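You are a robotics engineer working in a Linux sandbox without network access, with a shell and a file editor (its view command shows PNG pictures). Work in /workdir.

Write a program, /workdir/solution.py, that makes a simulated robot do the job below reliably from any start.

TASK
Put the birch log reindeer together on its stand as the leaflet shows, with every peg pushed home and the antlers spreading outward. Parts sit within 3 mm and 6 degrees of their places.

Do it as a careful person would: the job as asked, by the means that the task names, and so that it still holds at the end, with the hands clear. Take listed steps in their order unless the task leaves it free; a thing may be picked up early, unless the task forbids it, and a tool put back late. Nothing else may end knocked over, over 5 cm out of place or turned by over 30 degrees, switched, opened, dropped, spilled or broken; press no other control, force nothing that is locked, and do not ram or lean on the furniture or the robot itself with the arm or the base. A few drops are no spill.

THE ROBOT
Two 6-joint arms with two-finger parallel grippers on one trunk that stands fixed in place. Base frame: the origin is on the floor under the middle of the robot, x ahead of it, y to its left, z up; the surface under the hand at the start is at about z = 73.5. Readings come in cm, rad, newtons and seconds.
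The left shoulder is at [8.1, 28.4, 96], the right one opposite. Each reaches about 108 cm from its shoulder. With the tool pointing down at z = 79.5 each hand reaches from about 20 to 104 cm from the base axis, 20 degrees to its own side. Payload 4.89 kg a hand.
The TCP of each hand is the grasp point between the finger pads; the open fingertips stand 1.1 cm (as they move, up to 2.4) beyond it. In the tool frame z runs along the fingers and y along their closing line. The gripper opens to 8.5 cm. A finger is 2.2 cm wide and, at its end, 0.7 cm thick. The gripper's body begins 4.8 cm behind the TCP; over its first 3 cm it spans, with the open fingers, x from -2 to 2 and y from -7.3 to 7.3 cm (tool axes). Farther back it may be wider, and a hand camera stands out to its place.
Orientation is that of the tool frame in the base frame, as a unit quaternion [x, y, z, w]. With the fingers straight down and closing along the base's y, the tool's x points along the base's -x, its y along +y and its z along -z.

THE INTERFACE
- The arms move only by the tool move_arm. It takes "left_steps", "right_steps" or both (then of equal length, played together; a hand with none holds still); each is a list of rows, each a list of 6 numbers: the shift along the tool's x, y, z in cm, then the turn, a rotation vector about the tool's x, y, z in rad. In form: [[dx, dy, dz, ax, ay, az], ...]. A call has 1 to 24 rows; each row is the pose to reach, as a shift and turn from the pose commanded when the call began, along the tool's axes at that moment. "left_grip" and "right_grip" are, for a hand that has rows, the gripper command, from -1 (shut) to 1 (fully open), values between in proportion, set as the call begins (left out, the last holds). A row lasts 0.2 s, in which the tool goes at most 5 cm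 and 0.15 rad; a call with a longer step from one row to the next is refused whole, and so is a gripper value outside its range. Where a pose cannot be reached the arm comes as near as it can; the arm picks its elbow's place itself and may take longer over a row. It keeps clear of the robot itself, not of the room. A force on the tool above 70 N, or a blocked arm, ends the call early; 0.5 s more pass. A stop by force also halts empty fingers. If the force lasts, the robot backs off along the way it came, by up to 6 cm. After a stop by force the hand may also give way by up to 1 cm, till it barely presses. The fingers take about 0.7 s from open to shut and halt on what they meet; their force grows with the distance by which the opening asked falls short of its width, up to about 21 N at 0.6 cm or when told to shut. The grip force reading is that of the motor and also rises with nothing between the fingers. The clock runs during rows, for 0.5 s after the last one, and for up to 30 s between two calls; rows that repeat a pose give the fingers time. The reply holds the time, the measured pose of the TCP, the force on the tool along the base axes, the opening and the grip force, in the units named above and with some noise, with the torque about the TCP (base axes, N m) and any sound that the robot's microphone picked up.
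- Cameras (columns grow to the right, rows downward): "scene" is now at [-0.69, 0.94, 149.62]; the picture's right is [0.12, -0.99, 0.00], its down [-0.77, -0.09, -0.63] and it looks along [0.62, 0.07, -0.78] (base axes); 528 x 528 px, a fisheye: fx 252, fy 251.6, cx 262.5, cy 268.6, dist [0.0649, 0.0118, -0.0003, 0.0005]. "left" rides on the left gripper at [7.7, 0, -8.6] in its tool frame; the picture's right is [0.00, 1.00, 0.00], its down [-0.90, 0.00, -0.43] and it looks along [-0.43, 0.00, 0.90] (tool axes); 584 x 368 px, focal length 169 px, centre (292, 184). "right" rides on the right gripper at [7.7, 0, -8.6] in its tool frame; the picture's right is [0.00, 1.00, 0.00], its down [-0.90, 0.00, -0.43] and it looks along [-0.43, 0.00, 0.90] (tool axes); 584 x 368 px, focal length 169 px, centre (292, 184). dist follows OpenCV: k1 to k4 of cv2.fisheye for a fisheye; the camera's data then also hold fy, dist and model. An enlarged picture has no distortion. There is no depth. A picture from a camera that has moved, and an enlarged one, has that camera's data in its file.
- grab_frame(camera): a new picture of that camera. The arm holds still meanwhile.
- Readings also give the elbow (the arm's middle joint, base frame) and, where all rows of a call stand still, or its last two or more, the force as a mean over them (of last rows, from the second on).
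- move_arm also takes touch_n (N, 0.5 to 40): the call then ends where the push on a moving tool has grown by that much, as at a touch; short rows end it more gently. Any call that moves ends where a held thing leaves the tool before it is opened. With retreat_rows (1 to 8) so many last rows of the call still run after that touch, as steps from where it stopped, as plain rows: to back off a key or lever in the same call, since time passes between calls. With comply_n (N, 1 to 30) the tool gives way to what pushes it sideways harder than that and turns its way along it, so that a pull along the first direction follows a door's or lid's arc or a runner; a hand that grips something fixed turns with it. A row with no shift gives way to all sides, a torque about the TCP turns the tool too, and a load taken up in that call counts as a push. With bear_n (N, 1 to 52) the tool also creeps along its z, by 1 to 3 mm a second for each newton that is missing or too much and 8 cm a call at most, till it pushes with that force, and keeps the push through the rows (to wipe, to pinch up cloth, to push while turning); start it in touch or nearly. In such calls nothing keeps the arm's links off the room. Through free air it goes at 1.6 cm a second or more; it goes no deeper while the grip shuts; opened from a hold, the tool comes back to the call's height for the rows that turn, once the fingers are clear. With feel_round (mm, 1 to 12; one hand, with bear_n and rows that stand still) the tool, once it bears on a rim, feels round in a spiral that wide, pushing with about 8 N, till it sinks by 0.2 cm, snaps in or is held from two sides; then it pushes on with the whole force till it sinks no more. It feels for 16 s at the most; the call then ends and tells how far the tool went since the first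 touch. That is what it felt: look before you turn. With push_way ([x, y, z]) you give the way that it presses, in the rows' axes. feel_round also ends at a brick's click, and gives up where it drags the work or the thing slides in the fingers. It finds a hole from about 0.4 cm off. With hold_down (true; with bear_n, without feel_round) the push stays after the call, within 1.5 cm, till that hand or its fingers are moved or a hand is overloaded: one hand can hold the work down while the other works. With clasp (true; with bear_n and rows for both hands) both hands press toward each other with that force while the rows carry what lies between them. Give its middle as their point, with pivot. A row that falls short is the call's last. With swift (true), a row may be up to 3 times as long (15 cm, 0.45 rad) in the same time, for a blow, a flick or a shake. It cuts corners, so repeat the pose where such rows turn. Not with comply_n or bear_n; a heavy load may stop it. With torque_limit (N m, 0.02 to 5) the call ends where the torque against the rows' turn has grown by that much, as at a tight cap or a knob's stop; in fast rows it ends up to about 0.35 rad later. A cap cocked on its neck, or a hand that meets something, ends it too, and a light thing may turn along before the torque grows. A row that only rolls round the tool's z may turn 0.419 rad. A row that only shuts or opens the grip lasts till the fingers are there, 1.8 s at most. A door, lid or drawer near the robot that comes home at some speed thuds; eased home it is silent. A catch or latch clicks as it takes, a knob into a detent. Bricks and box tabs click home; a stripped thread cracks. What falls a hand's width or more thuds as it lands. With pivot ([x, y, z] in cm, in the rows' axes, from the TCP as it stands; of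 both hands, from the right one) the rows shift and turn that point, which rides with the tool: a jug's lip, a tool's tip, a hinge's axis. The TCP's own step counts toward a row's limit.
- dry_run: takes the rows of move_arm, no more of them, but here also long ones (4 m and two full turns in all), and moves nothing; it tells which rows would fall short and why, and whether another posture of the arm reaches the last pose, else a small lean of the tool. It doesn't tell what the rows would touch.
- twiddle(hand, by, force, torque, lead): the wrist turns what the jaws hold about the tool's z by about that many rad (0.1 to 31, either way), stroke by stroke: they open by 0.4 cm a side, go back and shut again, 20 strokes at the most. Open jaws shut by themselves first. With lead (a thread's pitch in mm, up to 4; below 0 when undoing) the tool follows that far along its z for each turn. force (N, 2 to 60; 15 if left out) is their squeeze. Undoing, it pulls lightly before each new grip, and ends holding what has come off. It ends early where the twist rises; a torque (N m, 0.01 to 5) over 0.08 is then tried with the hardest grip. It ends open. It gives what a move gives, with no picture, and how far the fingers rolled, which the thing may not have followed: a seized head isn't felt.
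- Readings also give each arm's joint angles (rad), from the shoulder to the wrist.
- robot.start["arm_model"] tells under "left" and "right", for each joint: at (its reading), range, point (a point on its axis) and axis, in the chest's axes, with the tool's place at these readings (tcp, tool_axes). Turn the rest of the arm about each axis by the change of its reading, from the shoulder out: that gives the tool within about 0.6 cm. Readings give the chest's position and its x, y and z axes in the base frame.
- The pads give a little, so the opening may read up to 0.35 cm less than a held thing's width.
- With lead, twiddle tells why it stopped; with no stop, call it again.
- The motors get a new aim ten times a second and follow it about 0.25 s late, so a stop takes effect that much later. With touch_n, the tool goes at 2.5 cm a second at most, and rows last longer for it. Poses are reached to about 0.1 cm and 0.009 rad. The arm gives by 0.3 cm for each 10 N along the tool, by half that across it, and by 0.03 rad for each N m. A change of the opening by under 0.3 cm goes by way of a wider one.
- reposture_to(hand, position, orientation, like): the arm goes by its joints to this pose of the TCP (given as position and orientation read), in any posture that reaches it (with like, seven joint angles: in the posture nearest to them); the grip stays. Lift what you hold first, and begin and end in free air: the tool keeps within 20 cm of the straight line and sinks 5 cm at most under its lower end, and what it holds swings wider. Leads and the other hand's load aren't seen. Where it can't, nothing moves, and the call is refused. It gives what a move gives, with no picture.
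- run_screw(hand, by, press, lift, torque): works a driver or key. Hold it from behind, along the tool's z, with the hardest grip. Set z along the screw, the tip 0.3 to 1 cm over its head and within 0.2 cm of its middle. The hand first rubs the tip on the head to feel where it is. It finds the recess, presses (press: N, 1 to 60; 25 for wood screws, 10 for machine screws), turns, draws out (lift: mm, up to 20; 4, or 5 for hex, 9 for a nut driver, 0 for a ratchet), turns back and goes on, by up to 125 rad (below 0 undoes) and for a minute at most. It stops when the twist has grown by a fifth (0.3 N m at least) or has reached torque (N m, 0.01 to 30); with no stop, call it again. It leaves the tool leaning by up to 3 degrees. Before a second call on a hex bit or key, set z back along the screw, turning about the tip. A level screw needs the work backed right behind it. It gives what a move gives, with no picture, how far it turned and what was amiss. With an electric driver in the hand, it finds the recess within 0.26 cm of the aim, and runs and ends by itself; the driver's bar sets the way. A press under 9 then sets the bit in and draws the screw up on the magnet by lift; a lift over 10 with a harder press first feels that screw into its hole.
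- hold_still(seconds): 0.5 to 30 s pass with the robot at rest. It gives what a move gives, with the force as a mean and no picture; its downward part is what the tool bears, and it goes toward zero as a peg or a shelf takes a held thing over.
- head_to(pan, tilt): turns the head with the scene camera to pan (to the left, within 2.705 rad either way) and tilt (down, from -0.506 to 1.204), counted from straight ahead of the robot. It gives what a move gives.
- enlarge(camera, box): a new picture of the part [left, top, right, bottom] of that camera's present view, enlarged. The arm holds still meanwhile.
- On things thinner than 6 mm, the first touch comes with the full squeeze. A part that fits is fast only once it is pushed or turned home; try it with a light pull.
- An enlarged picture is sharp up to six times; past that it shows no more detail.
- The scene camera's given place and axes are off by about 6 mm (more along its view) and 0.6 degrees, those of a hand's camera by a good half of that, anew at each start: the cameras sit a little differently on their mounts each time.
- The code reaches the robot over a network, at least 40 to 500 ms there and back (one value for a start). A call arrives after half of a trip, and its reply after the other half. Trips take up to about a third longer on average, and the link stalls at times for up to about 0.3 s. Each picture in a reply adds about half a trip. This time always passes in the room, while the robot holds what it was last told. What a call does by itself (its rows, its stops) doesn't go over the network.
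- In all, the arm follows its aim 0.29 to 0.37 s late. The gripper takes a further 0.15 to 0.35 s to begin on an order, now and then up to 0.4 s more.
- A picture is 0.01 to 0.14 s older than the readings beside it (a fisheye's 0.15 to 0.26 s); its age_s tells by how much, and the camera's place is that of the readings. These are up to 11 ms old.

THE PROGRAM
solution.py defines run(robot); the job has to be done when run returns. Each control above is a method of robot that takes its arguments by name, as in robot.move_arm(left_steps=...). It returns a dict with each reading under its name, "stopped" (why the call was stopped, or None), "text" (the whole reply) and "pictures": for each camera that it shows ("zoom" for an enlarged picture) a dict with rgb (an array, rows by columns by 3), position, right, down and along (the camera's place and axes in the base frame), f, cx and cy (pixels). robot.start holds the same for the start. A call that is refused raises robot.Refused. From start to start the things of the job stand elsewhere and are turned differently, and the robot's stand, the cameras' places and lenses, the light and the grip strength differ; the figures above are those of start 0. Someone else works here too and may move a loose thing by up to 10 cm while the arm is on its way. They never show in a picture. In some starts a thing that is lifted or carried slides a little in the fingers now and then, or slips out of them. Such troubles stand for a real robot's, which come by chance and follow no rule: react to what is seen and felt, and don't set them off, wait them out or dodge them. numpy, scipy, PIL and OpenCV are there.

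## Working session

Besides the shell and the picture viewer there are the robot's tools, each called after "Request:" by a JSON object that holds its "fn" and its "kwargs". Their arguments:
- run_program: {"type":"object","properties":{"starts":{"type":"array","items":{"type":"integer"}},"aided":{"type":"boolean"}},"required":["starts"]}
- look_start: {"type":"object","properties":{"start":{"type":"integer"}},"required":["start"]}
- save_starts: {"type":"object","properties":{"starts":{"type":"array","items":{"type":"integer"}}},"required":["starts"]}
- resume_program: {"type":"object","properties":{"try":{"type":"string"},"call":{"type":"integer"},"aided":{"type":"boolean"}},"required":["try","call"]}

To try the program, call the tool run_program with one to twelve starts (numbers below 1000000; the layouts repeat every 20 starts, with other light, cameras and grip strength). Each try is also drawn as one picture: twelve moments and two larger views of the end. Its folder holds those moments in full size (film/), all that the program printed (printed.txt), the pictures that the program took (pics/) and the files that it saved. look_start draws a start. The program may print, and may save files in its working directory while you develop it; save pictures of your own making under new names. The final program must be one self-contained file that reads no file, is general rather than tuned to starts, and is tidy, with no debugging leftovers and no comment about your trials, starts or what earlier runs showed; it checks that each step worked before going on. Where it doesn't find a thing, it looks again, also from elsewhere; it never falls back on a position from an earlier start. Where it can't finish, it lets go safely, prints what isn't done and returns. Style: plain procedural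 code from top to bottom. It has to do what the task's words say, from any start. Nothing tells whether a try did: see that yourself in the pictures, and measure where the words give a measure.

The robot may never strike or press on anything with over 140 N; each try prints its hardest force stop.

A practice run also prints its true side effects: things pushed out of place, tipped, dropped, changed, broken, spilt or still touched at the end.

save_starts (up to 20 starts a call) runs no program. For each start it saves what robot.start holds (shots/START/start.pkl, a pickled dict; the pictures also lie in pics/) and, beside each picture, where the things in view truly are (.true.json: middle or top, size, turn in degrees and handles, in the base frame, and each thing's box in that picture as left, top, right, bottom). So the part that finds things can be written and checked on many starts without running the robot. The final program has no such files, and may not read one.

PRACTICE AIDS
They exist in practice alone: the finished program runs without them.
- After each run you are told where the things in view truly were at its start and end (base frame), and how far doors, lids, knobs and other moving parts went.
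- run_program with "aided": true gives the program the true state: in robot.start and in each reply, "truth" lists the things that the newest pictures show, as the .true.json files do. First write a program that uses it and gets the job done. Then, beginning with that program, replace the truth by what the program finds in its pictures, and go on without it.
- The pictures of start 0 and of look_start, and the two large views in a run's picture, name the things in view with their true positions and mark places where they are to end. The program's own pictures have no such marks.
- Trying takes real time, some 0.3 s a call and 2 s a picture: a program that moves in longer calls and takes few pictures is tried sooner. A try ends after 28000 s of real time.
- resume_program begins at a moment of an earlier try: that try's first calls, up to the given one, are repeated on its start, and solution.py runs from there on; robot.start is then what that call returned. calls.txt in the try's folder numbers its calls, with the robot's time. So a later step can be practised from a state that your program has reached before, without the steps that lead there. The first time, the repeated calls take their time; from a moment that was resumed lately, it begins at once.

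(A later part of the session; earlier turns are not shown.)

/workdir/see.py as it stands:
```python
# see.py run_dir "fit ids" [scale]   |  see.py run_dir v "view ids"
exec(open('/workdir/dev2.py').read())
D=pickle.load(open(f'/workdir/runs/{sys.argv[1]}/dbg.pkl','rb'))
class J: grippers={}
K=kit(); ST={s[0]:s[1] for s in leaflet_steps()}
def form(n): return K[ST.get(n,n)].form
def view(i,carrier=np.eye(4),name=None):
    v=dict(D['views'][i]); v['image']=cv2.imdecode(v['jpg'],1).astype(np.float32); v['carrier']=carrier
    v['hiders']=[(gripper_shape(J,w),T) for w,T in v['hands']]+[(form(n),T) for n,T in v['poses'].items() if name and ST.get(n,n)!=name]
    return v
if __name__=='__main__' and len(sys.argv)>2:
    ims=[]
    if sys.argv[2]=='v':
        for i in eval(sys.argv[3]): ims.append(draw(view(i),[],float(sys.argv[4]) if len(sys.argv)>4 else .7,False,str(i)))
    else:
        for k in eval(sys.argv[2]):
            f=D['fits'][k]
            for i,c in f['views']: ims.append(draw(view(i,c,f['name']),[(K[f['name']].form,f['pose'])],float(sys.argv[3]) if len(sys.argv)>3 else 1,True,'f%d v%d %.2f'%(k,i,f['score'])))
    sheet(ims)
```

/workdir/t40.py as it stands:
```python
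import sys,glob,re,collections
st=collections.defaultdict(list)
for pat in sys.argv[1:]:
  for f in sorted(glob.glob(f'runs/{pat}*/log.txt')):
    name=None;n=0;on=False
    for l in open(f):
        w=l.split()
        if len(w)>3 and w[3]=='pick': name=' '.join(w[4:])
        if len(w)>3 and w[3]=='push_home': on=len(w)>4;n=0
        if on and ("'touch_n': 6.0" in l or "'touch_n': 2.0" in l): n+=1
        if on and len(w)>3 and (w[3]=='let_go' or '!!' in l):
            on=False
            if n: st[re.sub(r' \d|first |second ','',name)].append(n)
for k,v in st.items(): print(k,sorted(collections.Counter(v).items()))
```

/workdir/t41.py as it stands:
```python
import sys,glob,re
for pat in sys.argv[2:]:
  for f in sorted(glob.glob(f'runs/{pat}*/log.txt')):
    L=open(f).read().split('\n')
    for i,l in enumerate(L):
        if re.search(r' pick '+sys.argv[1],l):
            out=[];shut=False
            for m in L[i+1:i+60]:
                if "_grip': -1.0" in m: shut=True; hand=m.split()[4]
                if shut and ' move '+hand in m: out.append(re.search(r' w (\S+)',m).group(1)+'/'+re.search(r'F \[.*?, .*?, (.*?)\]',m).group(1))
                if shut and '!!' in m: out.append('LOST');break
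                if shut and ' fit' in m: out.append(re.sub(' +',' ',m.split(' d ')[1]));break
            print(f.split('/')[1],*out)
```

```bash
cd /workdir; ./sm 034; python t40.py 034; python t41.py body 034; python t41.py head 034; tail -22 runs/034_start107/log.txt | grep -v " move \| park " | sed 's/  */ /g' | cut -c1-170
```

```text
034_start107 13 ok
 940.0 1006 #594 end
034_start109 13 ok
 685.7 834 #543 end
034_start110 15 ok
 579.6 698 #464 !! carry_to the second antler has left the fingers
 644.7 798 #507 !! carry_to there is no way to carry the second antler to its place
 823.9 1009 #650 end
034_start111 13 ok
 722.9 824 #534 end
034_start113 13 ok
 352.6 387 #246 !! pick the body has moved
 757.3 849 #505 end
034_start114 13 ok
 855.5 991 #573 end
034_start115 13 ok
 807.5 889 #489 end
034_start116 13 ok
 778.2 826 #486 end
034_start117 13 ok
 628.5 737 #516 end
034_start118 15 ok
 245.2 291 #177 !! carry_to the leg 3 has left the fingers
 554.8 599 #396 !! pick the head has moved
 881.3 1014 #624 end
034_start119 13 ok
 749.0 823 #502 end
034_start120 14 ok
 644.7 636 #399 !! carry_to the second antler has left the fingers
 886.4 904 #541 end
leg [(1, 22), (2, 14), (3, 6), (4, 3), (5, 2), (7, 1)]
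body [(1, 12)]
neck [(1, 8), (3, 1), (4, 2), (5, 1)]
head [(1, 9), (2, 2), (6, 1)]
antler [(1, 23), (2, 1)]
nose [(3, 9), (4, 2), (7, 1)]
034_start107 5.36/2.4 5.36/-1.3 5.36/-0.8 5.36/-1.8 [ 0.16 -0.11 0.46 3.01 0.29 -0.11]
034_start109 5.35/-0.7 5.35/-0.9 5.35/-1.8 [ 0.08 0.01 0.08 -0.24 0.26 -0.37]
034_start110 5.35/0.2 5.35/-0.4 5.35/-1.5 [-0.26 -0.03 0.28 0.26 0.28 0.2 ]
034_start111 5.36/4.1 5.36/-1.6 5.36/-1.3 [ 0.06 -0.01 -0.07 0.44 0.41 0.01]
034_start113 5.38/0.1 5.38/-1.3 5.38/-2.2 [-0.04 -0.01 0.05 0.06 0.3 -0.17]
034_start113 5.38/0.1 5.38/-1.3 5.38/-2.2 [-0.04 -0.01 0.05 0.06 0.3 -0.17]
034_start114 5.36/0.2 5.36/-0.9 5.36/-1.9 [-0.17 0.03 0.31 -0.26 0.32 -0.02]
034_start115 5.37/2.8 5.37/-0.5 5.37/-1.6 5.37/-1.2 [-0.01 -0.05 0.08 0.92 0.3 -0.08]
034_start116 5.38/-0.1 5.38/-1.6 5.38/-2.3 [-0.02 0. 0.01 -0.17 0.07 0.2 ]
034_start117 5.37/2.8 5.37/-0.7 5.37/-3.0 [-0.11 -0.02 0.01 0.09 0.23 -0.18]
034_start118 5.34/0.9 5.34/-2.9 5.34/-0.8 [-0.09 0. 0.14 -0.08 -0.19 -0.18]
034_start119 5.37/0.3 5.37/-1.2 5.37/-1.5 [-0.03 0.02 -0.01 -0.08 0.29 0.27]
034_start120 5.35/-0.5 5.35/-0.8 5.35/-1.8 5.35/-1.4 [-0.08 -0.16 0.11 3.98 -0.14 -0.01]
034_start107 3.97/0.4 3.97/-0.8 3.97/0.1 3.97/-0.2 [ 0.01 0.02 -0.11 -0.63 -0.01 -0.07]
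034_start109 3.94/0.0 3.89/-0.4 3.89/-0.6 3.89/-0.9 [-0.32 -0.01 0.48 -3.11 -8.41 -0.89]
034_start110 3.97/-0.2 3.97/-0.4 3.97/-0.2 3.97/0.0 [ 0.18 0.01 0.03 -0.51 0.16 -0.16]
034_start111 3.95/0.2 3.95/-0.3 3.95/-0.4 3.95/-0.2 [ 0.01 -0.08 -0.25 3.17 0.21 -0.07]
034_start113 3.98/-0.2 3.98/0.3 3.98/0.1 3.98/-1.2 [-0.02 -0.04 -0.03 0.62 -0.14 0.05]
034_start114 3.94/-0.4 3.94/-1.2 3.94/-0.9 [ 0.1 -0.03 -0.16 1. 0.14 -0.11]
034_start115 3.99/-0.3 3.99/-0.1 3.99/-1.0 [ 0.07 -0.02 -0.01 0.14 0.48 0.17]
034_start116 3.95/-0.7 3.95/-0.8 3.95/-0.1 [ 0.04 0. -0.04 -0.11 0.19 0.12]
034_start117 3.96/6.3 3.96/-0.8 3.96/-0.4 3.96/0.1 [ 0.05 0.02 -0.03 -1.08 0.24 0.04]
034_start118 3.94/1.4 3.94/-0.1 3.94/-0.7 3.94/-0.9 [-0.14 0.12 -0.11 -4.39 -0.3 -0.24]
034_start118 3.94/1.4 3.94/-0.1 3.94/-0.7 3.94/-0.9 [-0.14 0.12 -0.11 -4.39 -0.3 -0.24]
034_start119 3.99/0.2 3.99/-0.5 3.99/1.0 [ 0. 0.13 -0.14 -4.34 -1.7 0.01]
034_start120 3.96/-0.1 3.96/-0.1 3.96/-0.4 3.96/0.2 [-0.03 0.02 0.01 -0.81 -0.04 -0.09]
 921.9 993 #583 pic 158 right f 536
 921.9 993 #583 fit149 head [157, 158] 0.79 [ 42.52 14.64 88.93 -0.29 -0. -90.21] d [ 0.04 -0.1 0. -0.19 0.18 -0.24]
 921.9 993 #583 fit150 antler [157, 158] 0.68 [ 41.88 13.03 92.28 -6.71 -0.8 179.34] d [-0.02 -0.01 0.04 0.51 -4.28 -0.56]
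 921.9 993 #583 sits second antler True [ 0.02 0.01 0.04 -0.51 4.28 -0.56] plan [-0.02 0.09 0.05 -0.51 4.28 -0.56]
 921.9 993 #583 watch left
 925.8 995 #585 watch right
 930.0 998 #589 pic 159 left f 315
 930.0 1000 #590 pic 160 right f 398
 930.0 1000 #590 fit151 head [159, 160] 0.76 [ 42.54 14.68 88.93 -0.05 -0.07 -90.03] d [ 0.06 -0.05 0. -0.08 -0.02 -0.06]
 930.0 1000 #590 fit152 antler [159, 160] 0.74 [43.18 13.08 92.26 0.15 4.35 0.39] d [0.02 0. 0.03 0.15 4.35 0.36]
 930.0 1000 #590 sits first antler True [0.02 0. 0.03 0.16 4.35 0.36] plan [ 0.08 -0.05 0.03 0.16 4.35 0.36]
 930.0 1000 #590 square_head
 930.0 1000 #590 withdraw
 940.0 1006 #594 end
```

```bash
cd /workdir && grep "sits nose\|fit.* nose" runs/034_start107/log.txt | tail -4 | sed 's/  */ /g' | cut -c1-170; python see.py 034_start107 v "[155,156,159,160]" 0.8; ./fl 034_start110 486 560 | grep -v "fit[0-9]\|watch\|look_down" | cut -c1-140
```

```text
 898.8 977 #568 sits nose True [-0.06 -0.02 0.01 0. -0. -0. ] plan [-0.12 0.06 -0.12 0. -0. -0. ]
 907.1 984 #575 fit147 nose [155, 156] 0.59 [ 42.58 17.83 90.37 -69.26 -69.29 -69.26] d [ 0. 0.09 0. 0. 0. -0. ]
 907.1 984 #575 fit148 nose [155, 156] 0.58 [ 42.58 17.83 90.37 -69.26 -69.29 -69.26] d [ 0. 0.09 0. 0. 0. -0. ]
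 907.1 984 #575 sits nose True [ 0. 0. 0.09 -0. 0. 0. ] plan [-0.02 0.1 0. -0. 0. 0. ]
#487 sits first antler True [0.03 0 0.02 1.97 4.38 0.9] plan [0.06 -0.1 0.01 1.97 4.38 0.9]
#487 close_in_on second antler
#489 move left 7 {} [45.72 49.96 108.83 0 0 -0.23] w 5.66 
#491 move right 12 {} [30.2 -16.59 97.8 0.13 -0.13 -90.] w 0.01 
#495 move right 5 {} [30.07 -10.8 85.92 -23.52 -23.52 -87.91] w 0.01 
#497 depth second antler 0.69 [[0.1, 0.3], [0.0, 0.6]] base 35
#497 mount second antler
#498 move right 1 {'right_grip': -0.3411764705882352} [30.06 -10.82 85.92 -23.52 -23.4 -87.93] w 2.81 
#500 move right 12 {} [27. -15.57 82.08 0.35 -20.04 0.] w 2.81 
#500 plan second antler right w0.60 open 2.8 lean 20 30 cost 7.0
#500 pick second antler
#503 move right 8 {'touch_n': 5} [28.82 -15.44 77.41 0.23 -19.92 -0.12] w 2.81 
#506 move right 1 {'right_grip': -1.0} [28.82 -15.44 77.41 -0.23 -20.04 -0.] w 0.59 
#507 move right 4 {'touch_n': 10} [28.73 -15.47 79.55 -0.23 -20.04 -0.] w 0.59 
#507 push_home head
#507 !! carry_to there is no way to carry the second antler to its place
#507 recover
#507 put_back
#507 push_home
#509 move right 9 {} [34.27 -15.54 83.36 0.35 30.13 0.12] w 0.59 
#511 move left 17 {} [33.9 7.26 88.86 -0.34 0 -0.11] w 5.66 
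#519 move right 15 {'touch_n': 6.0} [34.48 -15.49 80.45 0.35 30.13 -0.35] w 0.59 STOP 15 the force on the tool
#522 let_go
#523 move right 1 {'right_grip': -0.48235294117647054} [34.45 -15.54 80.43 0.35 30.13 -0.35] w 2.2 
#524 move right 9 {'touch_n': 5} [37.3 -15.57 85.22 0.35 30.27 -0.35] w 2.2 
#524 withdraw
#526 move left 17 {} [46.14 50.02 109.04 -0.23 -0.23 -0.11] w 5.66 
#528 move right 11 {} [46.14 -31.85 108.96 -0.23 0.11 -0.] w 2.2 
#528 follow_stand
#529 close_in_on second antler
#531 move right 10 {} [34.99 -15.53 89.57 0 0.11 0.] w 2.2 
#533 inspect
#535 move left 8 {} [40.98 33.16 97.2 0.34 0.11 -0.11] w 5.66 
#537 move right 5 {} [41.37 -6.66 97.4 -0.11 -0.23 -0.] w 2.2 
#540 sits first antler True [0.03 0 0.02 1.6 4.36 0.54] plan [0.06 -0.09 0.02 1.6 4.36 0.54]
#540 close_in_on second antler
#542 move left 8 {} [45.82 49.85 109.11 0.11 0.11 -0.11] w 5.66 
#544 move right 5 {} [34.39 -15.53 89.18 0 0.23 0.] w 2.2 
#546 mount second antler
#547 move right 1 {'right_grip': -0.3411764705882352} [34.4 -15.51 89.2 0 0.23 0.] w 2.81 
#549 move right 3 {} [33.93 -15.68 84.94 -0.11 -0.69 0.11] w 2.81 
#549 plan second antler right w0.60 open 2.8 lean 1 0 cost 0.0
#549 pick second antler
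#552 move right 8 {'touch_n': 5} [33.79 -15.61 79.75 -0.23 -3.9 -0.57] w 2.81 
#555 move right 1 {'right_grip': -1.0} [33.8 -15.56 79.77 0 -3.9 -0.34] w 0.62 
#556 move right 7 {'touch_n': 10} [33.68 -15.55 82.14 -0.11 -3.9 -0.46] w 0.62 
#557 move right 4 {'touch_n': 10} [33.72 -15.56 84.42 -0.23 -3.9 -0.57] w 0.62 
#557 push_home head
#559 move right 19 {} [40.4 13.03 99.42 0.11 0 0.34] w 0.62 
```

View /workdir/pics/a.png

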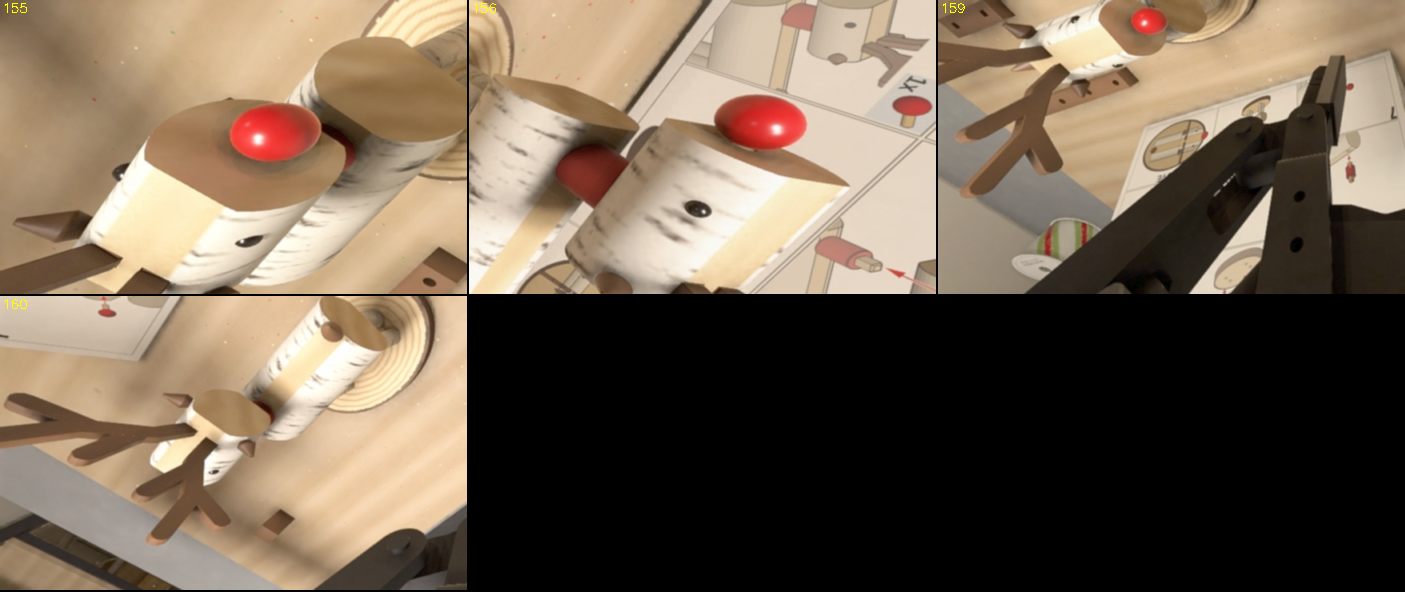

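Request:
{"fn": "run_program", "kwargs": {"starts": [121,122,123,124,125,126,127,128,129,130,131,132], "aided": false}}

```text
start 121: the program ran to its end; ended at 659 s after 507 calls; force stops 0; side effects: none; picture: runs/035_start121/film.png
truly, at the start (base frame, cm): birch leg middle [49.6, -17.5, 79.0], turned -90.0 degrees; birch leg middle [49.6, -22.5, 79.0], turned -90.0 degrees; birch leg middle [49.6, -27.5, 79.0], turned -90.0 degrees; birch leg middle [49.6, -32.5, 79.0], turned -90.0 degrees; birch log body middle [46.2, 32.4, 77.4], turned -156.0 degrees; reindeer neck middle [28.4, -29.2, 76.6], turned 141.0 degrees; birch log head middle [51.8, 16.6, 76.0], turned -16.0 degrees; antler middle [33.4, -25.5, 78.3], turned 90.0 degrees; antler middle [37.7, -30.5, 78.3], turned -90.0 degrees; reindeer nose middle [35.5, 31.2, 76.7], turned 90.0 degrees; leaflet middle [67.9, 0.0, 87.7], turned -90.0 degrees; big lime striped ribbon spool middle [79.8, -59.0, 76.8], turned -90.0 degrees; oval log stand middle [42.5, 0.0, 75.4], turned -90.0 degrees; reindeer project board middle [49.3, 0.0, 75.6], turned -90.0 degrees
truly, at the end (base frame, cm): birch leg middle [43.7, 4.0, 79.4], turned -88.0 degrees; birch leg middle [43.7, -4.0, 79.4], turned -89.0 degrees; birch leg middle [41.4, 4.0, 79.4], turned -90.0 degrees; birch leg middle [41.4, -4.0, 79.4], turned -87.0 degrees; birch log body middle [42.5, -0.4, 85.4], turned -90.0 degrees; reindeer neck middle [42.6, 4.2, 87.8], turned 179.0 degrees; birch log head middle [42.6, 4.7, 90.6], turned -91.0 degrees; antler middle [39.7, 3.2, 94.8], turned 89.0 degrees; antler middle [45.4, 3.0, 94.8], turned -91.0 degrees; reindeer nose middle [42.6, 7.9, 90.3], turned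 53.0 degrees
The reindeer is complete.

start 122: the program ran to its end; ended at 780 s after 555 calls; force stops 0; side effects: none; picture: runs/035_start122/film.png
truly, at the start (base frame, cm): birch leg middle [54.5, -22.5, 79.0], turned -90.0 degrees; birch leg middle [54.5, -27.5, 79.0], turned -90.0 degrees; birch leg middle [54.5, -32.5, 79.0], turned -90.0 degrees; birch leg middle [54.5, -37.5, 79.0], turned -90.0 degrees; birch log body middle [40.6, 37.0, 77.4], turned 52.0 degrees; reindeer neck middle [44.8, -23.8, 76.6], turned -21.0 degrees; birch log head middle [34.4, -8.9, 76.0], turned -5.0 degrees; antler middle [38.4, -30.5, 78.3], turned 90.0 degrees; antler middle [42.7, -35.5, 78.3], turned -90.0 degrees; reindeer nose middle [40.6, 26.2, 76.7], turned 90.0 degrees; leaflet middle [72.9, -5.0, 87.7], turned -90.0 degrees; oval log stand middle [47.5, -5.0, 75.4], turned -90.0 degrees; reindeer project board middle [54.3, -5.0, 75.6], turned -90.0 degrees
truly, at the end (base frame, cm): birch leg middle [48.7, -1.0, 79.4], turned -90.0 degrees; birch leg middle [48.7, -9.0, 79.4], turned -86.0 degrees; birch leg middle [46.4, -1.0, 79.4], turned -90.0 degrees; birch leg middle [46.4, -9.0, 79.4], turned -89.0 degrees; birch log body middle [47.6, -5.4, 85.4], turned -90.0 degrees; reindeer neck middle [47.6, -0.7, 87.8], turned 0.0 degrees; birch log head middle [47.6, -0.3, 90.6], turned -89.0 degrees; antler middle [44.8, -1.9, 94.8], turned 91.0 degrees; antler middle [50.5, -1.8, 94.8], turned -89.0 degrees; reindeer nose middle [47.6, 3.0, 90.3], turned 107.0 degrees
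The reindeer is complete.

start 123: the program ran to its end; ended at 685 s after 510 calls; force stops 0; side effects: none; picture: runs/035_start123/film.png
truly, at the start (base frame, cm): birch leg middle [54.6, -22.5, 79.0], turned -90.0 degrees; birch leg middle [54.6, -27.5, 79.0], turned -90.0 degrees; birch leg middle [54.6, -32.5, 79.0], turned -90.0 degrees; birch leg middle [54.6, -37.5, 79.0], turned -90.0 degrees; birch log body middle [31.9, 29.4, 77.4], turned 106.0 degrees; reindeer neck middle [60.5, -42.8, 76.6], turned -151.0 degrees; birch log head middle [29.7, 15.6, 76.0], turned 153.0 degrees; antler middle [38.4, -30.5, 78.3], turned 90.0 degrees; antler middle [42.7, -35.5, 78.3], turned -90.0 degrees; leaflet middle [72.9, -5.0, 87.7], turned -90.0 degrees; big lime striped ribbon spool middle [84.8, -64.0, 76.8], turned -90.0 degrees; reindeer project board middle [54.3, -5.0, 75.6], turned -90.0 degrees; oval log stand middle [47.5, -5.0, 75.4], turned -90.0 degrees
truly, at the end (base frame, cm): birch leg middle [48.7, -1.0, 79.4], turned -91.0 degrees; birch leg middle [48.7, -9.0, 79.4], turned -87.0 degrees; birch leg middle [46.4, -1.0, 79.4], turned -92.0 degrees; birch leg middle [46.4, -9.0, 79.4], turned -88.0 degrees; birch log body middle [47.5, -5.4, 85.4], turned -90.0 degrees; reindeer neck middle [47.6, -0.8, 87.8], turned -91.0 degrees; birch log head middle [47.6, -0.3, 90.6], turned -91.0 degrees; antler middle [44.7, -1.8, 94.8], turned 89.0 degrees; antler middle [50.4, -2.0, 94.8], turned -91.0 degrees; reindeer nose middle [47.7, 2.9, 90.3], turned 59.0 degrees
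The reindeer is complete.

start 124: the program ran to its end; ended at 743 s after 468 calls; force stops 0; side effects: none; picture: runs/035_start124/film.png
truly, at the start (base frame, cm): birch leg middle [49.5, -12.5, 79.0], turned -90.0 degrees; birch leg middle [49.5, -17.5, 79.0], turned -90.0 degrees; birch leg middle [49.5, -22.5, 79.0], turned -90.0 degrees; birch leg middle [49.5, -27.5, 79.0], turned -90.0 degrees; birch log body middle [46.2, 40.4, 77.4], turned -91.0 degrees; reindeer neck middle [59.0, -29.6, 76.6], turned 179.0 degrees; birch log head middle [27.5, 17.9, 76.0], turned -164.0 degrees; antler middle [33.4, -20.5, 78.3], turned 90.0 degrees; antler middle [37.7, -25.5, 78.3], turned -90.0 degrees; leaflet middle [67.9, 5.0, 87.7], turned -90.0 degrees; reindeer project board middle [49.3, 5.0, 75.6], turned -90.0 degrees; big lime striped ribbon spool middle [79.8, -54.0, 76.8], turned -90.0 degrees; oval log stand middle [42.6, 5.0, 75.4], turned -90.0 degrees
truly, at the end (base frame, cm): birch leg middle [43.7, 9.0, 79.4], turned -90.0 degrees; birch leg middle [43.7, 1.0, 79.4], turned -90.0 degrees; birch leg middle [41.4, 9.0, 79.4], turned -89.0 degrees; birch leg middle [41.4, 1.0, 79.4], turned -91.0 degrees; birch log body middle [42.6, 4.6, 85.4], turned -90.0 degrees; reindeer neck middle [42.6, 9.3, 87.8], turned -179.0 degrees; birch log head middle [42.6, 9.8, 90.6], turned -91.0 degrees; antler middle [39.8, 8.2, 94.8], turned 89.0 degrees; antler middle [45.5, 8.1, 94.8], turned -91.0 degrees; reindeer nose middle [42.7, 13.0, 90.3], turned 157.0 degrees
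The reindeer is complete.

start 125: the program ran to its end; ended at 751 s after 549 calls; force stops 0; side effects: none; picture: runs/035_start125/film.png
truly, at the start (base frame, cm): birch leg middle [54.5, -12.5, 79.0], turned -90.0 degrees; birch leg middle [54.5, -17.5, 79.0], turned -90.0 degrees; birch leg middle [54.5, -22.5, 79.0], turned -90.0 degrees; birch leg middle [54.5, -27.5, 79.0], turned -90.0 degrees; birch log body middle [52.0, 24.9, 77.4], turned -14.0 degrees; reindeer neck middle [43.9, -8.3, 76.6], turned 91.0 degrees; birch log head middle [35.8, -6.2, 76.0], turned 28.0 degrees; antler middle [38.4, -20.5, 78.3], turned 90.0 degrees; antler middle [42.7, -25.5, 78.3], turned -90.0 degrees; reindeer nose middle [40.6, 36.2, 76.7], turned 90.0 degrees; leaflet middle [72.9, 5.0, 87.7], turned -90.0 degrees; oval log stand middle [47.6, 5.0, 75.4], turned -90.0 degrees; reindeer project board middle [54.3, 5.0, 75.6], turned -90.0 degrees; big lime striped ribbon spool middle [84.8, -54.0, 76.8], turned -90.0 degrees
truly, at the end (base frame, cm): birch leg middle [48.7, 9.0, 79.4], turned -90.0 degrees; birch leg middle [48.7, 1.0, 79.4], turned -74.0 degrees; birch leg middle [46.4, 9.0, 79.4], turned -80.0 degrees; birch leg middle [46.4, 1.0, 79.4], turned -91.0 degrees; birch log body middle [47.6, 4.6, 85.4], turned -90.0 degrees; reindeer neck middle [47.6, 9.2, 87.8], turned 180.0 degrees; birch log head middle [47.6, 9.7, 90.6], turned -90.0 degrees; antler middle [44.8, 8.1, 94.8], turned 90.0 degrees; antler middle [50.5, 8.1, 94.8], turned -90.0 degrees; reindeer nose middle [47.7, 12.9, 90.3], turned 29.0 degrees
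Setback: the neck has left the fingers.
The reindeer is complete.

start 126: the program ran to its end; ended at 721 s after 506 calls; force stops 0; side effects: none; picture: runs/035_start126/film.png
truly, at the start (base frame, cm): birch leg middle [49.5, -12.5, 79.0], turned -90.0 degrees; birch leg middle [49.5, -17.5, 79.0], turned -90.0 degrees; birch leg middle [49.5, -22.5, 79.0], turned -90.0 degrees; birch leg middle [49.5, -27.5, 79.0], turned -90.0 degrees; birch log body middle [53.1, 34.6, 77.4], turned 121.0 degrees; reindeer neck middle [31.0, 17.9, 76.6], turned 127.0 degrees; birch log head middle [28.3, -3.9, 76.0], turned 166.0 degrees; antler middle [33.4, -20.5, 78.3], turned 90.0 degrees; antler middle [37.7, -25.5, 78.3], turned -90.0 degrees; leaflet middle [67.9, 5.0, 87.7], turned -90.0 degrees; reindeer project board middle [49.3, 5.0, 75.6], turned -90.0 degrees; oval log stand middle [42.6, 5.0, 75.4], turned -90.0 degrees
truly, at the end (base frame, cm): birch leg middle [43.7, 9.0, 79.4], turned -89.0 degrees; birch leg middle [43.7, 1.0, 79.4], turned -90.0 degrees; birch leg middle [41.4, 9.0, 79.4], turned -92.0 degrees; birch leg middle [41.4, 1.0, 79.4], turned -89.0 degrees; birch log body middle [42.6, 4.6, 85.4], turned -90.0 degrees; reindeer neck middle [42.6, 9.3, 87.8], turned 0.0 degrees; birch log head middle [42.6, 9.8, 90.6], turned -90.0 degrees; antler middle [39.8, 8.2, 94.8], turned 90.0 degrees; antler middle [45.5, 8.1, 94.8], turned -90.0 degrees; reindeer nose middle [42.6, 13.0, 90.3], turned 100.0 degrees
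The reindeer is complete.

start 127: the program ran to its end; ended at 637 s after 522 calls; force stops 0; side effects: none; picture: runs/035_start127/film.png
truly, at the start (base frame, cm): birch leg middle [49.5, -7.5, 79.0], turned -90.0 degrees; birch leg middle [49.5, -12.5, 79.0], turned -90.0 degrees; birch leg middle [49.5, -17.5, 79.0], turned -90.0 degrees; birch leg middle [49.5, -22.5, 79.0], turned -90.0 degrees; birch log body middle [54.1, 39.4, 77.4], turned 118.0 degrees; reindeer neck middle [51.0, -27.1, 76.6], turned -80.0 degrees; birch log head middle [38.3, 34.0, 76.0], turned 86.0 degrees; antler middle [33.4, -15.5, 78.3], turned 90.0 degrees; antler middle [37.7, -20.5, 78.3], turned -90.0 degrees; leaflet middle [67.9, 10.0, 87.7], turned -90.0 degrees; reindeer project board middle [49.3, 10.0, 75.6], turned -90.0 degrees; oval log stand middle [42.6, 10.0, 75.4], turned -90.0 degrees
truly, at the end (base frame, cm): birch leg middle [43.7, 14.0, 79.4], turned -92.0 degrees; birch leg middle [43.7, 6.0, 79.4], turned -89.0 degrees; birch leg middle [41.4, 14.0, 79.4], turned -90.0 degrees; birch leg middle [41.4, 6.0, 79.4], turned -91.0 degrees; birch log body middle [42.6, 9.6, 85.4], turned -91.0 degrees; reindeer neck middle [42.6, 14.2, 87.8], turned -1.0 degrees; birch log head middle [42.6, 14.7, 90.6], turned -90.0 degrees; antler middle [39.8, 13.1, 94.8], turned 90.0 degrees; antler middle [45.5, 13.1, 94.8], turned -90.0 degrees
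The reindeer is complete.

start 128: the program ran to its end; ended at 779 s after 540 calls; force stops 0; side effects: none; picture: runs/035_start128/film.png
truly, at the start (base frame, cm): birch leg middle [49.6, -12.5, 79.0], turned -90.0 degrees; birch leg middle [49.6, -17.5, 79.0], turned -90.0 degrees; birch leg middle [49.6, -22.5, 79.0], turned -90.0 degrees; birch leg middle [49.6, -27.5, 79.0], turned -90.0 degrees; birch log body middle [35.5, 25.0, 77.4], turned -65.0 degrees; reindeer neck middle [27.0, -13.2, 76.6], turned 125.0 degrees; birch log head middle [29.3, 7.2, 76.0], turned -15.0 degrees; antler middle [33.4, -20.5, 78.3], turned 90.0 degrees; antler middle [37.7, -25.5, 78.3], turned -90.0 degrees; leaflet middle [67.9, 5.0, 87.7], turned -90.0 degrees; reindeer project board middle [49.3, 5.0, 75.6], turned -90.0 degrees; oval log stand middle [42.5, 5.0, 75.4], turned -90.0 degrees
truly, at the end (base frame, cm): birch leg middle [43.7, 9.0, 79.4], turned -86.0 degrees; birch leg middle [43.7, 1.0, 79.4], turned -87.0 degrees; birch leg middle [41.4, 9.0, 79.4], turned -104.0 degrees; birch leg middle [41.4, 1.0, 79.4], turned -89.0 degrees; birch log body middle [42.6, 4.6, 85.4], turned -90.0 degrees; reindeer neck middle [42.6, 9.3, 87.8], turned -180.0 degrees; birch log head middle [42.6, 9.8, 90.6], turned -90.0 degrees; antler middle [39.7, 8.1, 94.8], turned 90.0 degrees; antler middle [45.4, 8.2, 94.8], turned -90.0 degrees; reindeer nose middle [42.6, 13.0, 90.3], turned 32.0 degrees
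Setback: the head has left the fingers.
The reindeer is complete.

start 129: the program ran to its end; ended at 675 s after 509 calls; force stops 0; side effects: none; picture: runs/035_start129/film.png
truly, at the start (base frame, cm): birch leg middle [49.5, -17.5, 79.0], turned -90.0 degrees; birch leg middle [49.5, -22.5, 79.0], turned -90.0 degrees; birch leg middle [49.5, -27.5, 79.0], turned -90.0 degrees; birch leg middle [49.5, -32.5, 79.0], turned -90.0 degrees; birch log body middle [54.8, 30.6, 77.4], turned -33.0 degrees; reindeer neck middle [45.8, -21.2, 76.6], turned 88.0 degrees; birch log head middle [26.4, -2.5, 76.0], turned 67.0 degrees; antler middle [33.4, -25.5, 78.3], turned 90.0 degrees; antler middle [37.7, -30.5, 78.3], turned -90.0 degrees; reindeer nose middle [35.6, 31.2, 76.7], turned 90.0 degrees; leaflet middle [67.9, 0.0, 87.7], turned -90.0 degrees; reindeer project board middle [49.3, 0.0, 75.6], turned -90.0 degrees; oval log stand middle [42.5, 0.0, 75.4], turned -90.0 degrees; big lime striped ribbon spool middle [79.8, -59.0, 76.8], turned -90.0 degrees
truly, at the end (base frame, cm): birch leg middle [43.6, 3.9, 79.4], turned -89.0 degrees; birch leg middle [43.7, -4.1, 79.4], turned -90.0 degrees; birch leg middle [41.3, 3.9, 79.4], turned -110.0 degrees; birch leg middle [41.4, -4.1, 79.4], turned -90.0 degrees; birch log body middle [42.5, -0.4, 85.4], turned -89.0 degrees; reindeer neck middle [42.5, 4.2, 87.8], turned 91.0 degrees; birch log head middle [42.5, 4.7, 90.6], turned -89.0 degrees; antler middle [39.7, 3.1, 94.8], turned 91.0 degrees; antler middle [45.4, 3.1, 94.8], turned -89.0 degrees; reindeer nose middle [42.4, 7.9, 90.3], turned 75.0 degrees
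The reindeer is complete.

start 130: the program ran to its end; ended at 760 s after 663 calls; force stops 0; side effects: none; picture: runs/035_start130/film.png
truly, at the start (base frame, cm): birch leg middle [49.5, -7.5, 79.0], turned -90.0 degrees; birch leg middle [49.5, -12.5, 79.0], turned -90.0 degrees; birch leg middle [49.5, -17.5, 79.0], turned -90.0 degrees; birch leg middle [49.5, -22.5, 79.0], turned -90.0 degrees; birch log body middle [48.4, 42.1, 77.4], turned 153.0 degrees; reindeer neck middle [39.8, -16.1, 76.6], turned 8.0 degrees; birch log head middle [32.2, 6.9, 76.0], turned 84.0 degrees; antler middle [33.4, -15.5, 78.3], turned 90.0 degrees; antler middle [37.7, -20.5, 78.3], turned -90.0 degrees; reindeer nose middle [35.6, 41.2, 76.7], turned 90.0 degrees; leaflet middle [67.9, 10.0, 87.7], turned -90.0 degrees; reindeer project board middle [49.3, 10.0, 75.6], turned -90.0 degrees; oval log stand middle [42.6, 10.0, 75.4], turned -90.0 degrees
truly, at the end (base frame, cm): birch leg middle [43.7, 14.0, 79.4], turned -89.0 degrees; birch leg middle [43.7, 6.0, 79.4], turned -87.0 degrees; birch leg middle [41.4, 14.0, 79.4], turned -88.0 degrees; birch leg middle [41.4, 6.0, 79.4], turned -88.0 degrees; birch log body middle [42.6, 9.7, 85.4], turned -90.0 degrees; reindeer neck middle [42.6, 14.3, 87.8], turned 91.0 degrees; birch log head middle [42.6, 14.8, 90.6], turned -89.0 degrees; antler middle [39.7, 13.2, 94.8], turned 91.0 degrees; antler middle [45.4, 13.2, 94.8], turned -89.0 degrees; reindeer nose middle [42.5, 18.0, 90.3], turned 154.0 degrees
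Setback: the body has left the fingers.
The reindeer is complete.

start 131: the program ran to its end; ended at 685 s after 496 calls; force stops 0; side effects: none; picture: runs/035_start131/film.png
truly, at the start (base frame, cm): birch leg middle [54.6, -22.5, 79.0], turned -90.0 degrees; birch leg middle [54.6, -27.5, 79.0], turned -90.0 degrees; birch leg middle [54.6, -32.5, 79.0], turned -90.0 degrees; birch leg middle [54.6, -37.5, 79.0], turned -90.0 degrees; birch log body middle [52.6, 9.8, 77.4], turned 163.0 degrees; reindeer neck middle [42.4, -43.2, 76.6], turned 98.0 degrees; birch log head middle [30.4, 23.9, 76.0], turned 88.0 degrees; antler middle [38.4, -30.5, 78.3], turned 90.0 degrees; antler middle [42.7, -35.5, 78.3], turned -90.0 degrees; reindeer nose middle [40.5, 26.2, 76.7], turned 90.0 degrees; leaflet middle [72.9, -5.0, 87.7], turned -90.0 degrees; oval log stand middle [47.5, -5.0, 75.4], turned -90.0 degrees; reindeer project board middle [54.3, -5.0, 75.6], turned -90.0 degrees
truly, at the end (base frame, cm): birch leg middle [48.7, -1.0, 79.4], turned -90.0 degrees; birch leg middle [48.7, -9.0, 79.4], turned -89.0 degrees; birch leg middle [46.4, -1.0, 79.4], turned -90.0 degrees; birch leg middle [46.4, -9.0, 79.4], turned -89.0 degrees; birch log body middle [47.6, -5.5, 85.4], turned -90.0 degrees; reindeer neck middle [47.6, -0.8, 87.8], turned 180.0 degrees; birch log head middle [47.6, -0.3, 90.6], turned -90.0 degrees; antler middle [44.8, -1.9, 94.8], turned 90.0 degrees; antler middle [50.5, -2.0, 94.8], turned -90.0 degrees; reindeer nose middle [47.7, 2.9, 90.3], turned 51.0 degrees
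The reindeer is complete.

start 132: the program ran to its end; ended at 641 s after 512 calls; force stops 0; side effects: none; picture: runs/035_start132/film.png
truly, at the start (base frame, cm): birch leg middle [54.6, -22.5, 79.0], turned -90.0 degrees; birch leg middle [54.6, -27.5, 79.0], turned -90.0 degrees; birch leg middle [54.6, -32.5, 79.0], turned -90.0 degrees; birch leg middle [54.6, -37.5, 79.0], turned -90.0 degrees; birch log body middle [30.4, 25.2, 77.4], turned -104.0 degrees; reindeer neck middle [42.5, -23.6, 76.6], turned -80.0 degrees; birch log head middle [31.6, 11.9, 76.0], turned 110.0 degrees; antler middle [38.4, -30.5, 78.3], turned 90.0 degrees; antler middle [42.7, -35.5, 78.3], turned -90.0 degrees; reindeer nose middle [40.5, 26.2, 76.7], turned 90.0 degrees; leaflet middle [72.9, -5.0, 87.7], turned -90.0 degrees; reindeer project board middle [54.3, -5.0, 75.6], turned -90.0 degrees; oval log stand middle [47.5, -5.0, 75.4], turned -90.0 degrees; big lime striped ribbon spool middle [84.8, -64.0, 76.8], turned -90.0 degrees
truly, at the end (base frame, cm): birch leg middle [48.7, -1.0, 79.4], turned -90.0 degrees; birch leg middle [48.7, -9.0, 79.4], turned -86.0 degrees; birch leg middle [46.4, -1.0, 79.4], turned -88.0 degrees; birch leg middle [46.4, -9.0, 79.4], turned -88.0 degrees; birch log body middle [47.6, -5.4, 85.4], turned -90.0 degrees; reindeer neck middle [47.5, -0.8, 87.8], turned -90.0 degrees; birch log head middle [47.5, -0.3, 90.6], turned -90.0 degrees; antler middle [44.7, -1.9, 94.8], turned 90.0 degrees; antler middle [50.4, -1.9, 94.8], turned -90.0 degrees; reindeer nose middle [47.5, 2.9, 90.3], turned 78.0 degrees
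The reindeer is complete.
```

```bash
cd /workdir; ./sm 035 | grep -v "end$"; python t40.py 035; grep -l thud runs/035*/log.txt
```

```text
035_start121 13 ok
035_start122 13 ok
035_start123 13 ok
035_start124 13 ok
035_start125 14 ok
 389.8 401 #296 !! carry_to the neck has left the fingers
035_start126 13 ok
035_start127 13 ok
035_start128 14 ok
 473.7 454 #332 !! carry_to the head has left the fingers
035_start129 13 ok
035_start130 17 ok
 314.1 342 #288 !! carry_to the body has left the fingers
035_start131 13 ok
035_start132 13 ok
leg [(1, 29), (2, 14), (3, 2), (4, 2), (9, 1)]
body [(1, 12)]
neck [(1, 9), (2, 1), (3, 1), (8, 1)]
head [(1, 10), (2, 2)]
antler [(1, 23), (2, 1)]
nose [(3, 10), (5, 1), (6, 1)]
runs/035_start125/log.txt
runs/035_start128/log.txt
runs/035_start130/log.txt
```

```bash
cd /workdir && for r in runs/03[345]_*; do echo -n "$(basename $r | cut -c3-) "; for p in nose "first antler" "second antler"; do grep "sits $p" $r/log.txt | tail -1 | sed 's/.*plan//; s/  */ /g; s/\[ /[/; s/ \]/]/' | awk -v p="$p" '{if(p=="nose") printf "%s %s %s]  ", $1,$2,$3; else printf "%s ", $0}'; done; echo; done; python see.py 035_start127 v "range(len(D['views'])-6,len(D['views'])-3)" 0.8
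```

```text
3_start101 [-0.05 0.02 -0.03]   [0.07 -0.04 0.04 -0.15 4.4 0.3]  [-0.02 0.05 0.03 0.69 4.51 0.19] 
3_start102 [-0.07 0.01 -0.06]   [0.1 -0.12 0.02 0.36 4.39 -0.2]  [-0.04 0.08 0.03 0.59 4.5 0.21] 
3_start103 [-0.06 0.03 -0.14]   [0.13 -0.07 0.05 -0.99 4.25 0.36]  [-0.08 0.11 0.05 0.1 4.32 1.04] 
3_start104 [-0.06 0.08 -0.05]   [0.06 -0.1 -0. -0.19 4.37 -0.56]  [-0.05 0.11 0.01 0.66 4.36 -0.01] 
3_start105 [-0.05 -0.05 -0.]   [-0.09 -0.08 0.01 -0.03 4.56 -0.9]  [0.09 0.07 0.01 1.16 4.32 0.22] 
3_start106 [-0.07 -0.09 -0.07]   [-0.02 -0.15 -0.03 0.15 4.39 0.31]  [0.04 0.11 -0.02 1.24 4.41 1.01] 
3_start107 [-0.01 0.12 0.01]   [0.17 0.07 0.02 1.42 4.29 1.09]  [-0.12 -0.05 0.03 -2.16 4.32 -0.79] 
3_start108 [-0.12 0.09 -0.03]   [0.11 -0.01 -0.02 -0.19 4.5 -0.1]  [-0.07 0.02 -0.04 -0.42 4.17 -0.82] 
3_start109 [-0.13 -0.06 -0.13]   [0.01 -0.04 0. 0.29 4.4 0.4]  [0. 0.06 -0. 1.21 4.37 1.34] 
3_start110 [-0.06 0.14 -0.01]   [0.29 -0.03 0.02 0.53 4.25 1.72]  [-0.25 0.06 0.02 0.32 4.47 0.64] 
3_start111 [-0.05 0.1 0.02]   [0.12 0.1 0.05 -1.11 4.46 -0.25]  [-0.08 -0.08 0.03 -1.02 4.04 -1.56] 
3_start112 [-0.08 0.09 0.03]   [-0.02 0.02 0.04 -1.81 4.55 -2.59]  [0.04 0.03 -0.01 -0.23 4.23 -1.22] 
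4_start107 [-0.02 0.1 0.]   [0.08 -0.05 0.03 0.16 4.35 0.36]  [-0.02 0.09 0.05 -0.51 4.28 -0.56] 
4_start109 [-0.06 0.25 -0.02]   [0.08 -0.13 0. 0.22 4.44 -1.98]  [-0.05 0.06 -0. 0.73 4.31 -1.2] 
4_start110 [-0.07 0.03 -0.01]   [0.08 -0.08 0.02 0.45 4.35 0.73]  [-0.03 0.07 0.03 0.45 4.32 0.66] 
4_start111 [-0.09 -0.01 -0.08]   [0. -0.01 0.01 -0.74 4.52 -0.25]  [0.05 0.03 0. -0.39 4.13 -0.84] 
4_start113 [-0.1 -0.11 -0.08]   [0.04 -0.07 0.05 -1.1 4.24 0.62]  [0.02 0.11 0.02 -0.91 4.37 0.57] 
4_start114 [-0.06 -0.14 -0.14]   [-0.03 -0.15 0.02 -0.52 4.41 0.56]  [0.09 0.19 0.01 0.31 4.38 1.05] 
4_start115 [-0.09 0.05 -0.11]   [0.09 -0.04 0.07 -0.81 4.44 -0.37]  [-0.05 0.07 0.03 -0.12 4.19 0.14] 
4_start116 [-0.13 0.11 -0.05]   [0.1 0.04 -0.01 -0.94 4.42 -0.52]  [-0.08 0. -0.04 -0.79 4.18 -1.28] 
4_start117 [-0.11 0.1 -0.09]   [0.06 -0.06 -0.02 -0.45 4.33 -0.62]  [-0.05 0.09 0.01 -0.12 4.44 -0.5] 
4_start118 [-0.05 0.11 -0.]   [0.04 -0.08 -0. 0.68 4.34 -1.3]  [-0.05 -0.01 0.02 1.52 4.69 -0.38] 
4_start119 [-0.04 0.02 -0.06]   [0.02 -0.05 0.05 -0.04 4.35 0.28]  [0.05 0.04 0.04 0.19 4.25 -0.38] 
4_start120 [-0.09 0.02 -0.05]   [0. 0.02 0.02 0.38 4.3 0.26]  [0.04 -0.01 0.06 0.25 4.34 -0.42] 
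5_start121 [-0.07 0.12 -0.12]   [0.09 -0.08 0.04 0.2 4.37 -0.36]  [-0.02 0.07 0.01 -0.3 4.3 -1.52] 
5_start122 [-0.09 0.03 -0.03]   [0.11 -0.01 0.02 -0.64 4.43 0.57]  [-0.07 0.05 -0.01 0.01 4.33 0.66] 
5_start123 [-0.1 0.14 -0.1]   [0.09 -0.09 0.01 0.49 4.3 -0.97]  [-0.03 0.02 0.01 0.49 4.4 -1.24] 
5_start124 [-0.05 0.13 0.06]   [0.08 -0.04 0.02 0.39 4.27 -0.22]  [-0.06 -0.01 0.05 0.28 4.42 -0.6] 
5_start125 [-0.07 0.14 -0.03]   [0.13 -0.06 0.01 -1.8 4.5 -1.26]  [-0.08 0.07 -0. -0.4 4.24 -0.46] 
5_start126 [-0.07 0.03 -0.05]   [0.04 -0.13 -0.04 -0.21 4.32 -0.31]  [-0.04 0.11 -0.04 0.56 4.41 0.02] 
5_start127 [-0.09 0.12 -0.17]   [0.07 -0.17 0.04 -1.83 4.28 -1.9]  [-0.05 0.16 0.01 0.02 4.43 -0.27] 
5_start128 [-0.09 0.01 -0.05]   [0.06 0. 0.04 -0.18 4.32 0.64]  [-0.01 -0. 0.03 -1.13 4.36 -0.52] 
5_start129 [-0.04 -0.04 0.]   [0.09 -0.04 0.05 0.15 4.43 0.78]  [-0.03 0.05 0.05 0.48 4.36 0.84] 
5_start130 [-0.07 -0.06 0.08]   [0.04 0.05 -0.01 0.22 4.38 1.36]  [-0.02 -0.07 0.03 1.78 4.46 1.34] 
5_start131 [-0.05 0.1 -0.06]   [0.06 -0.13 -0.03 -0.26 4.4 -0.74]  [-0.06 0.19 -0.03 0.73 4.49 0.07] 
5_start132 [-0.14 -0.11 -0.03]   [-0.05 0.07 -0.01 -0.6 4.61 0.62]  [0.09 -0.02 -0.06 -0.77 3.73 -1.43] 
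```

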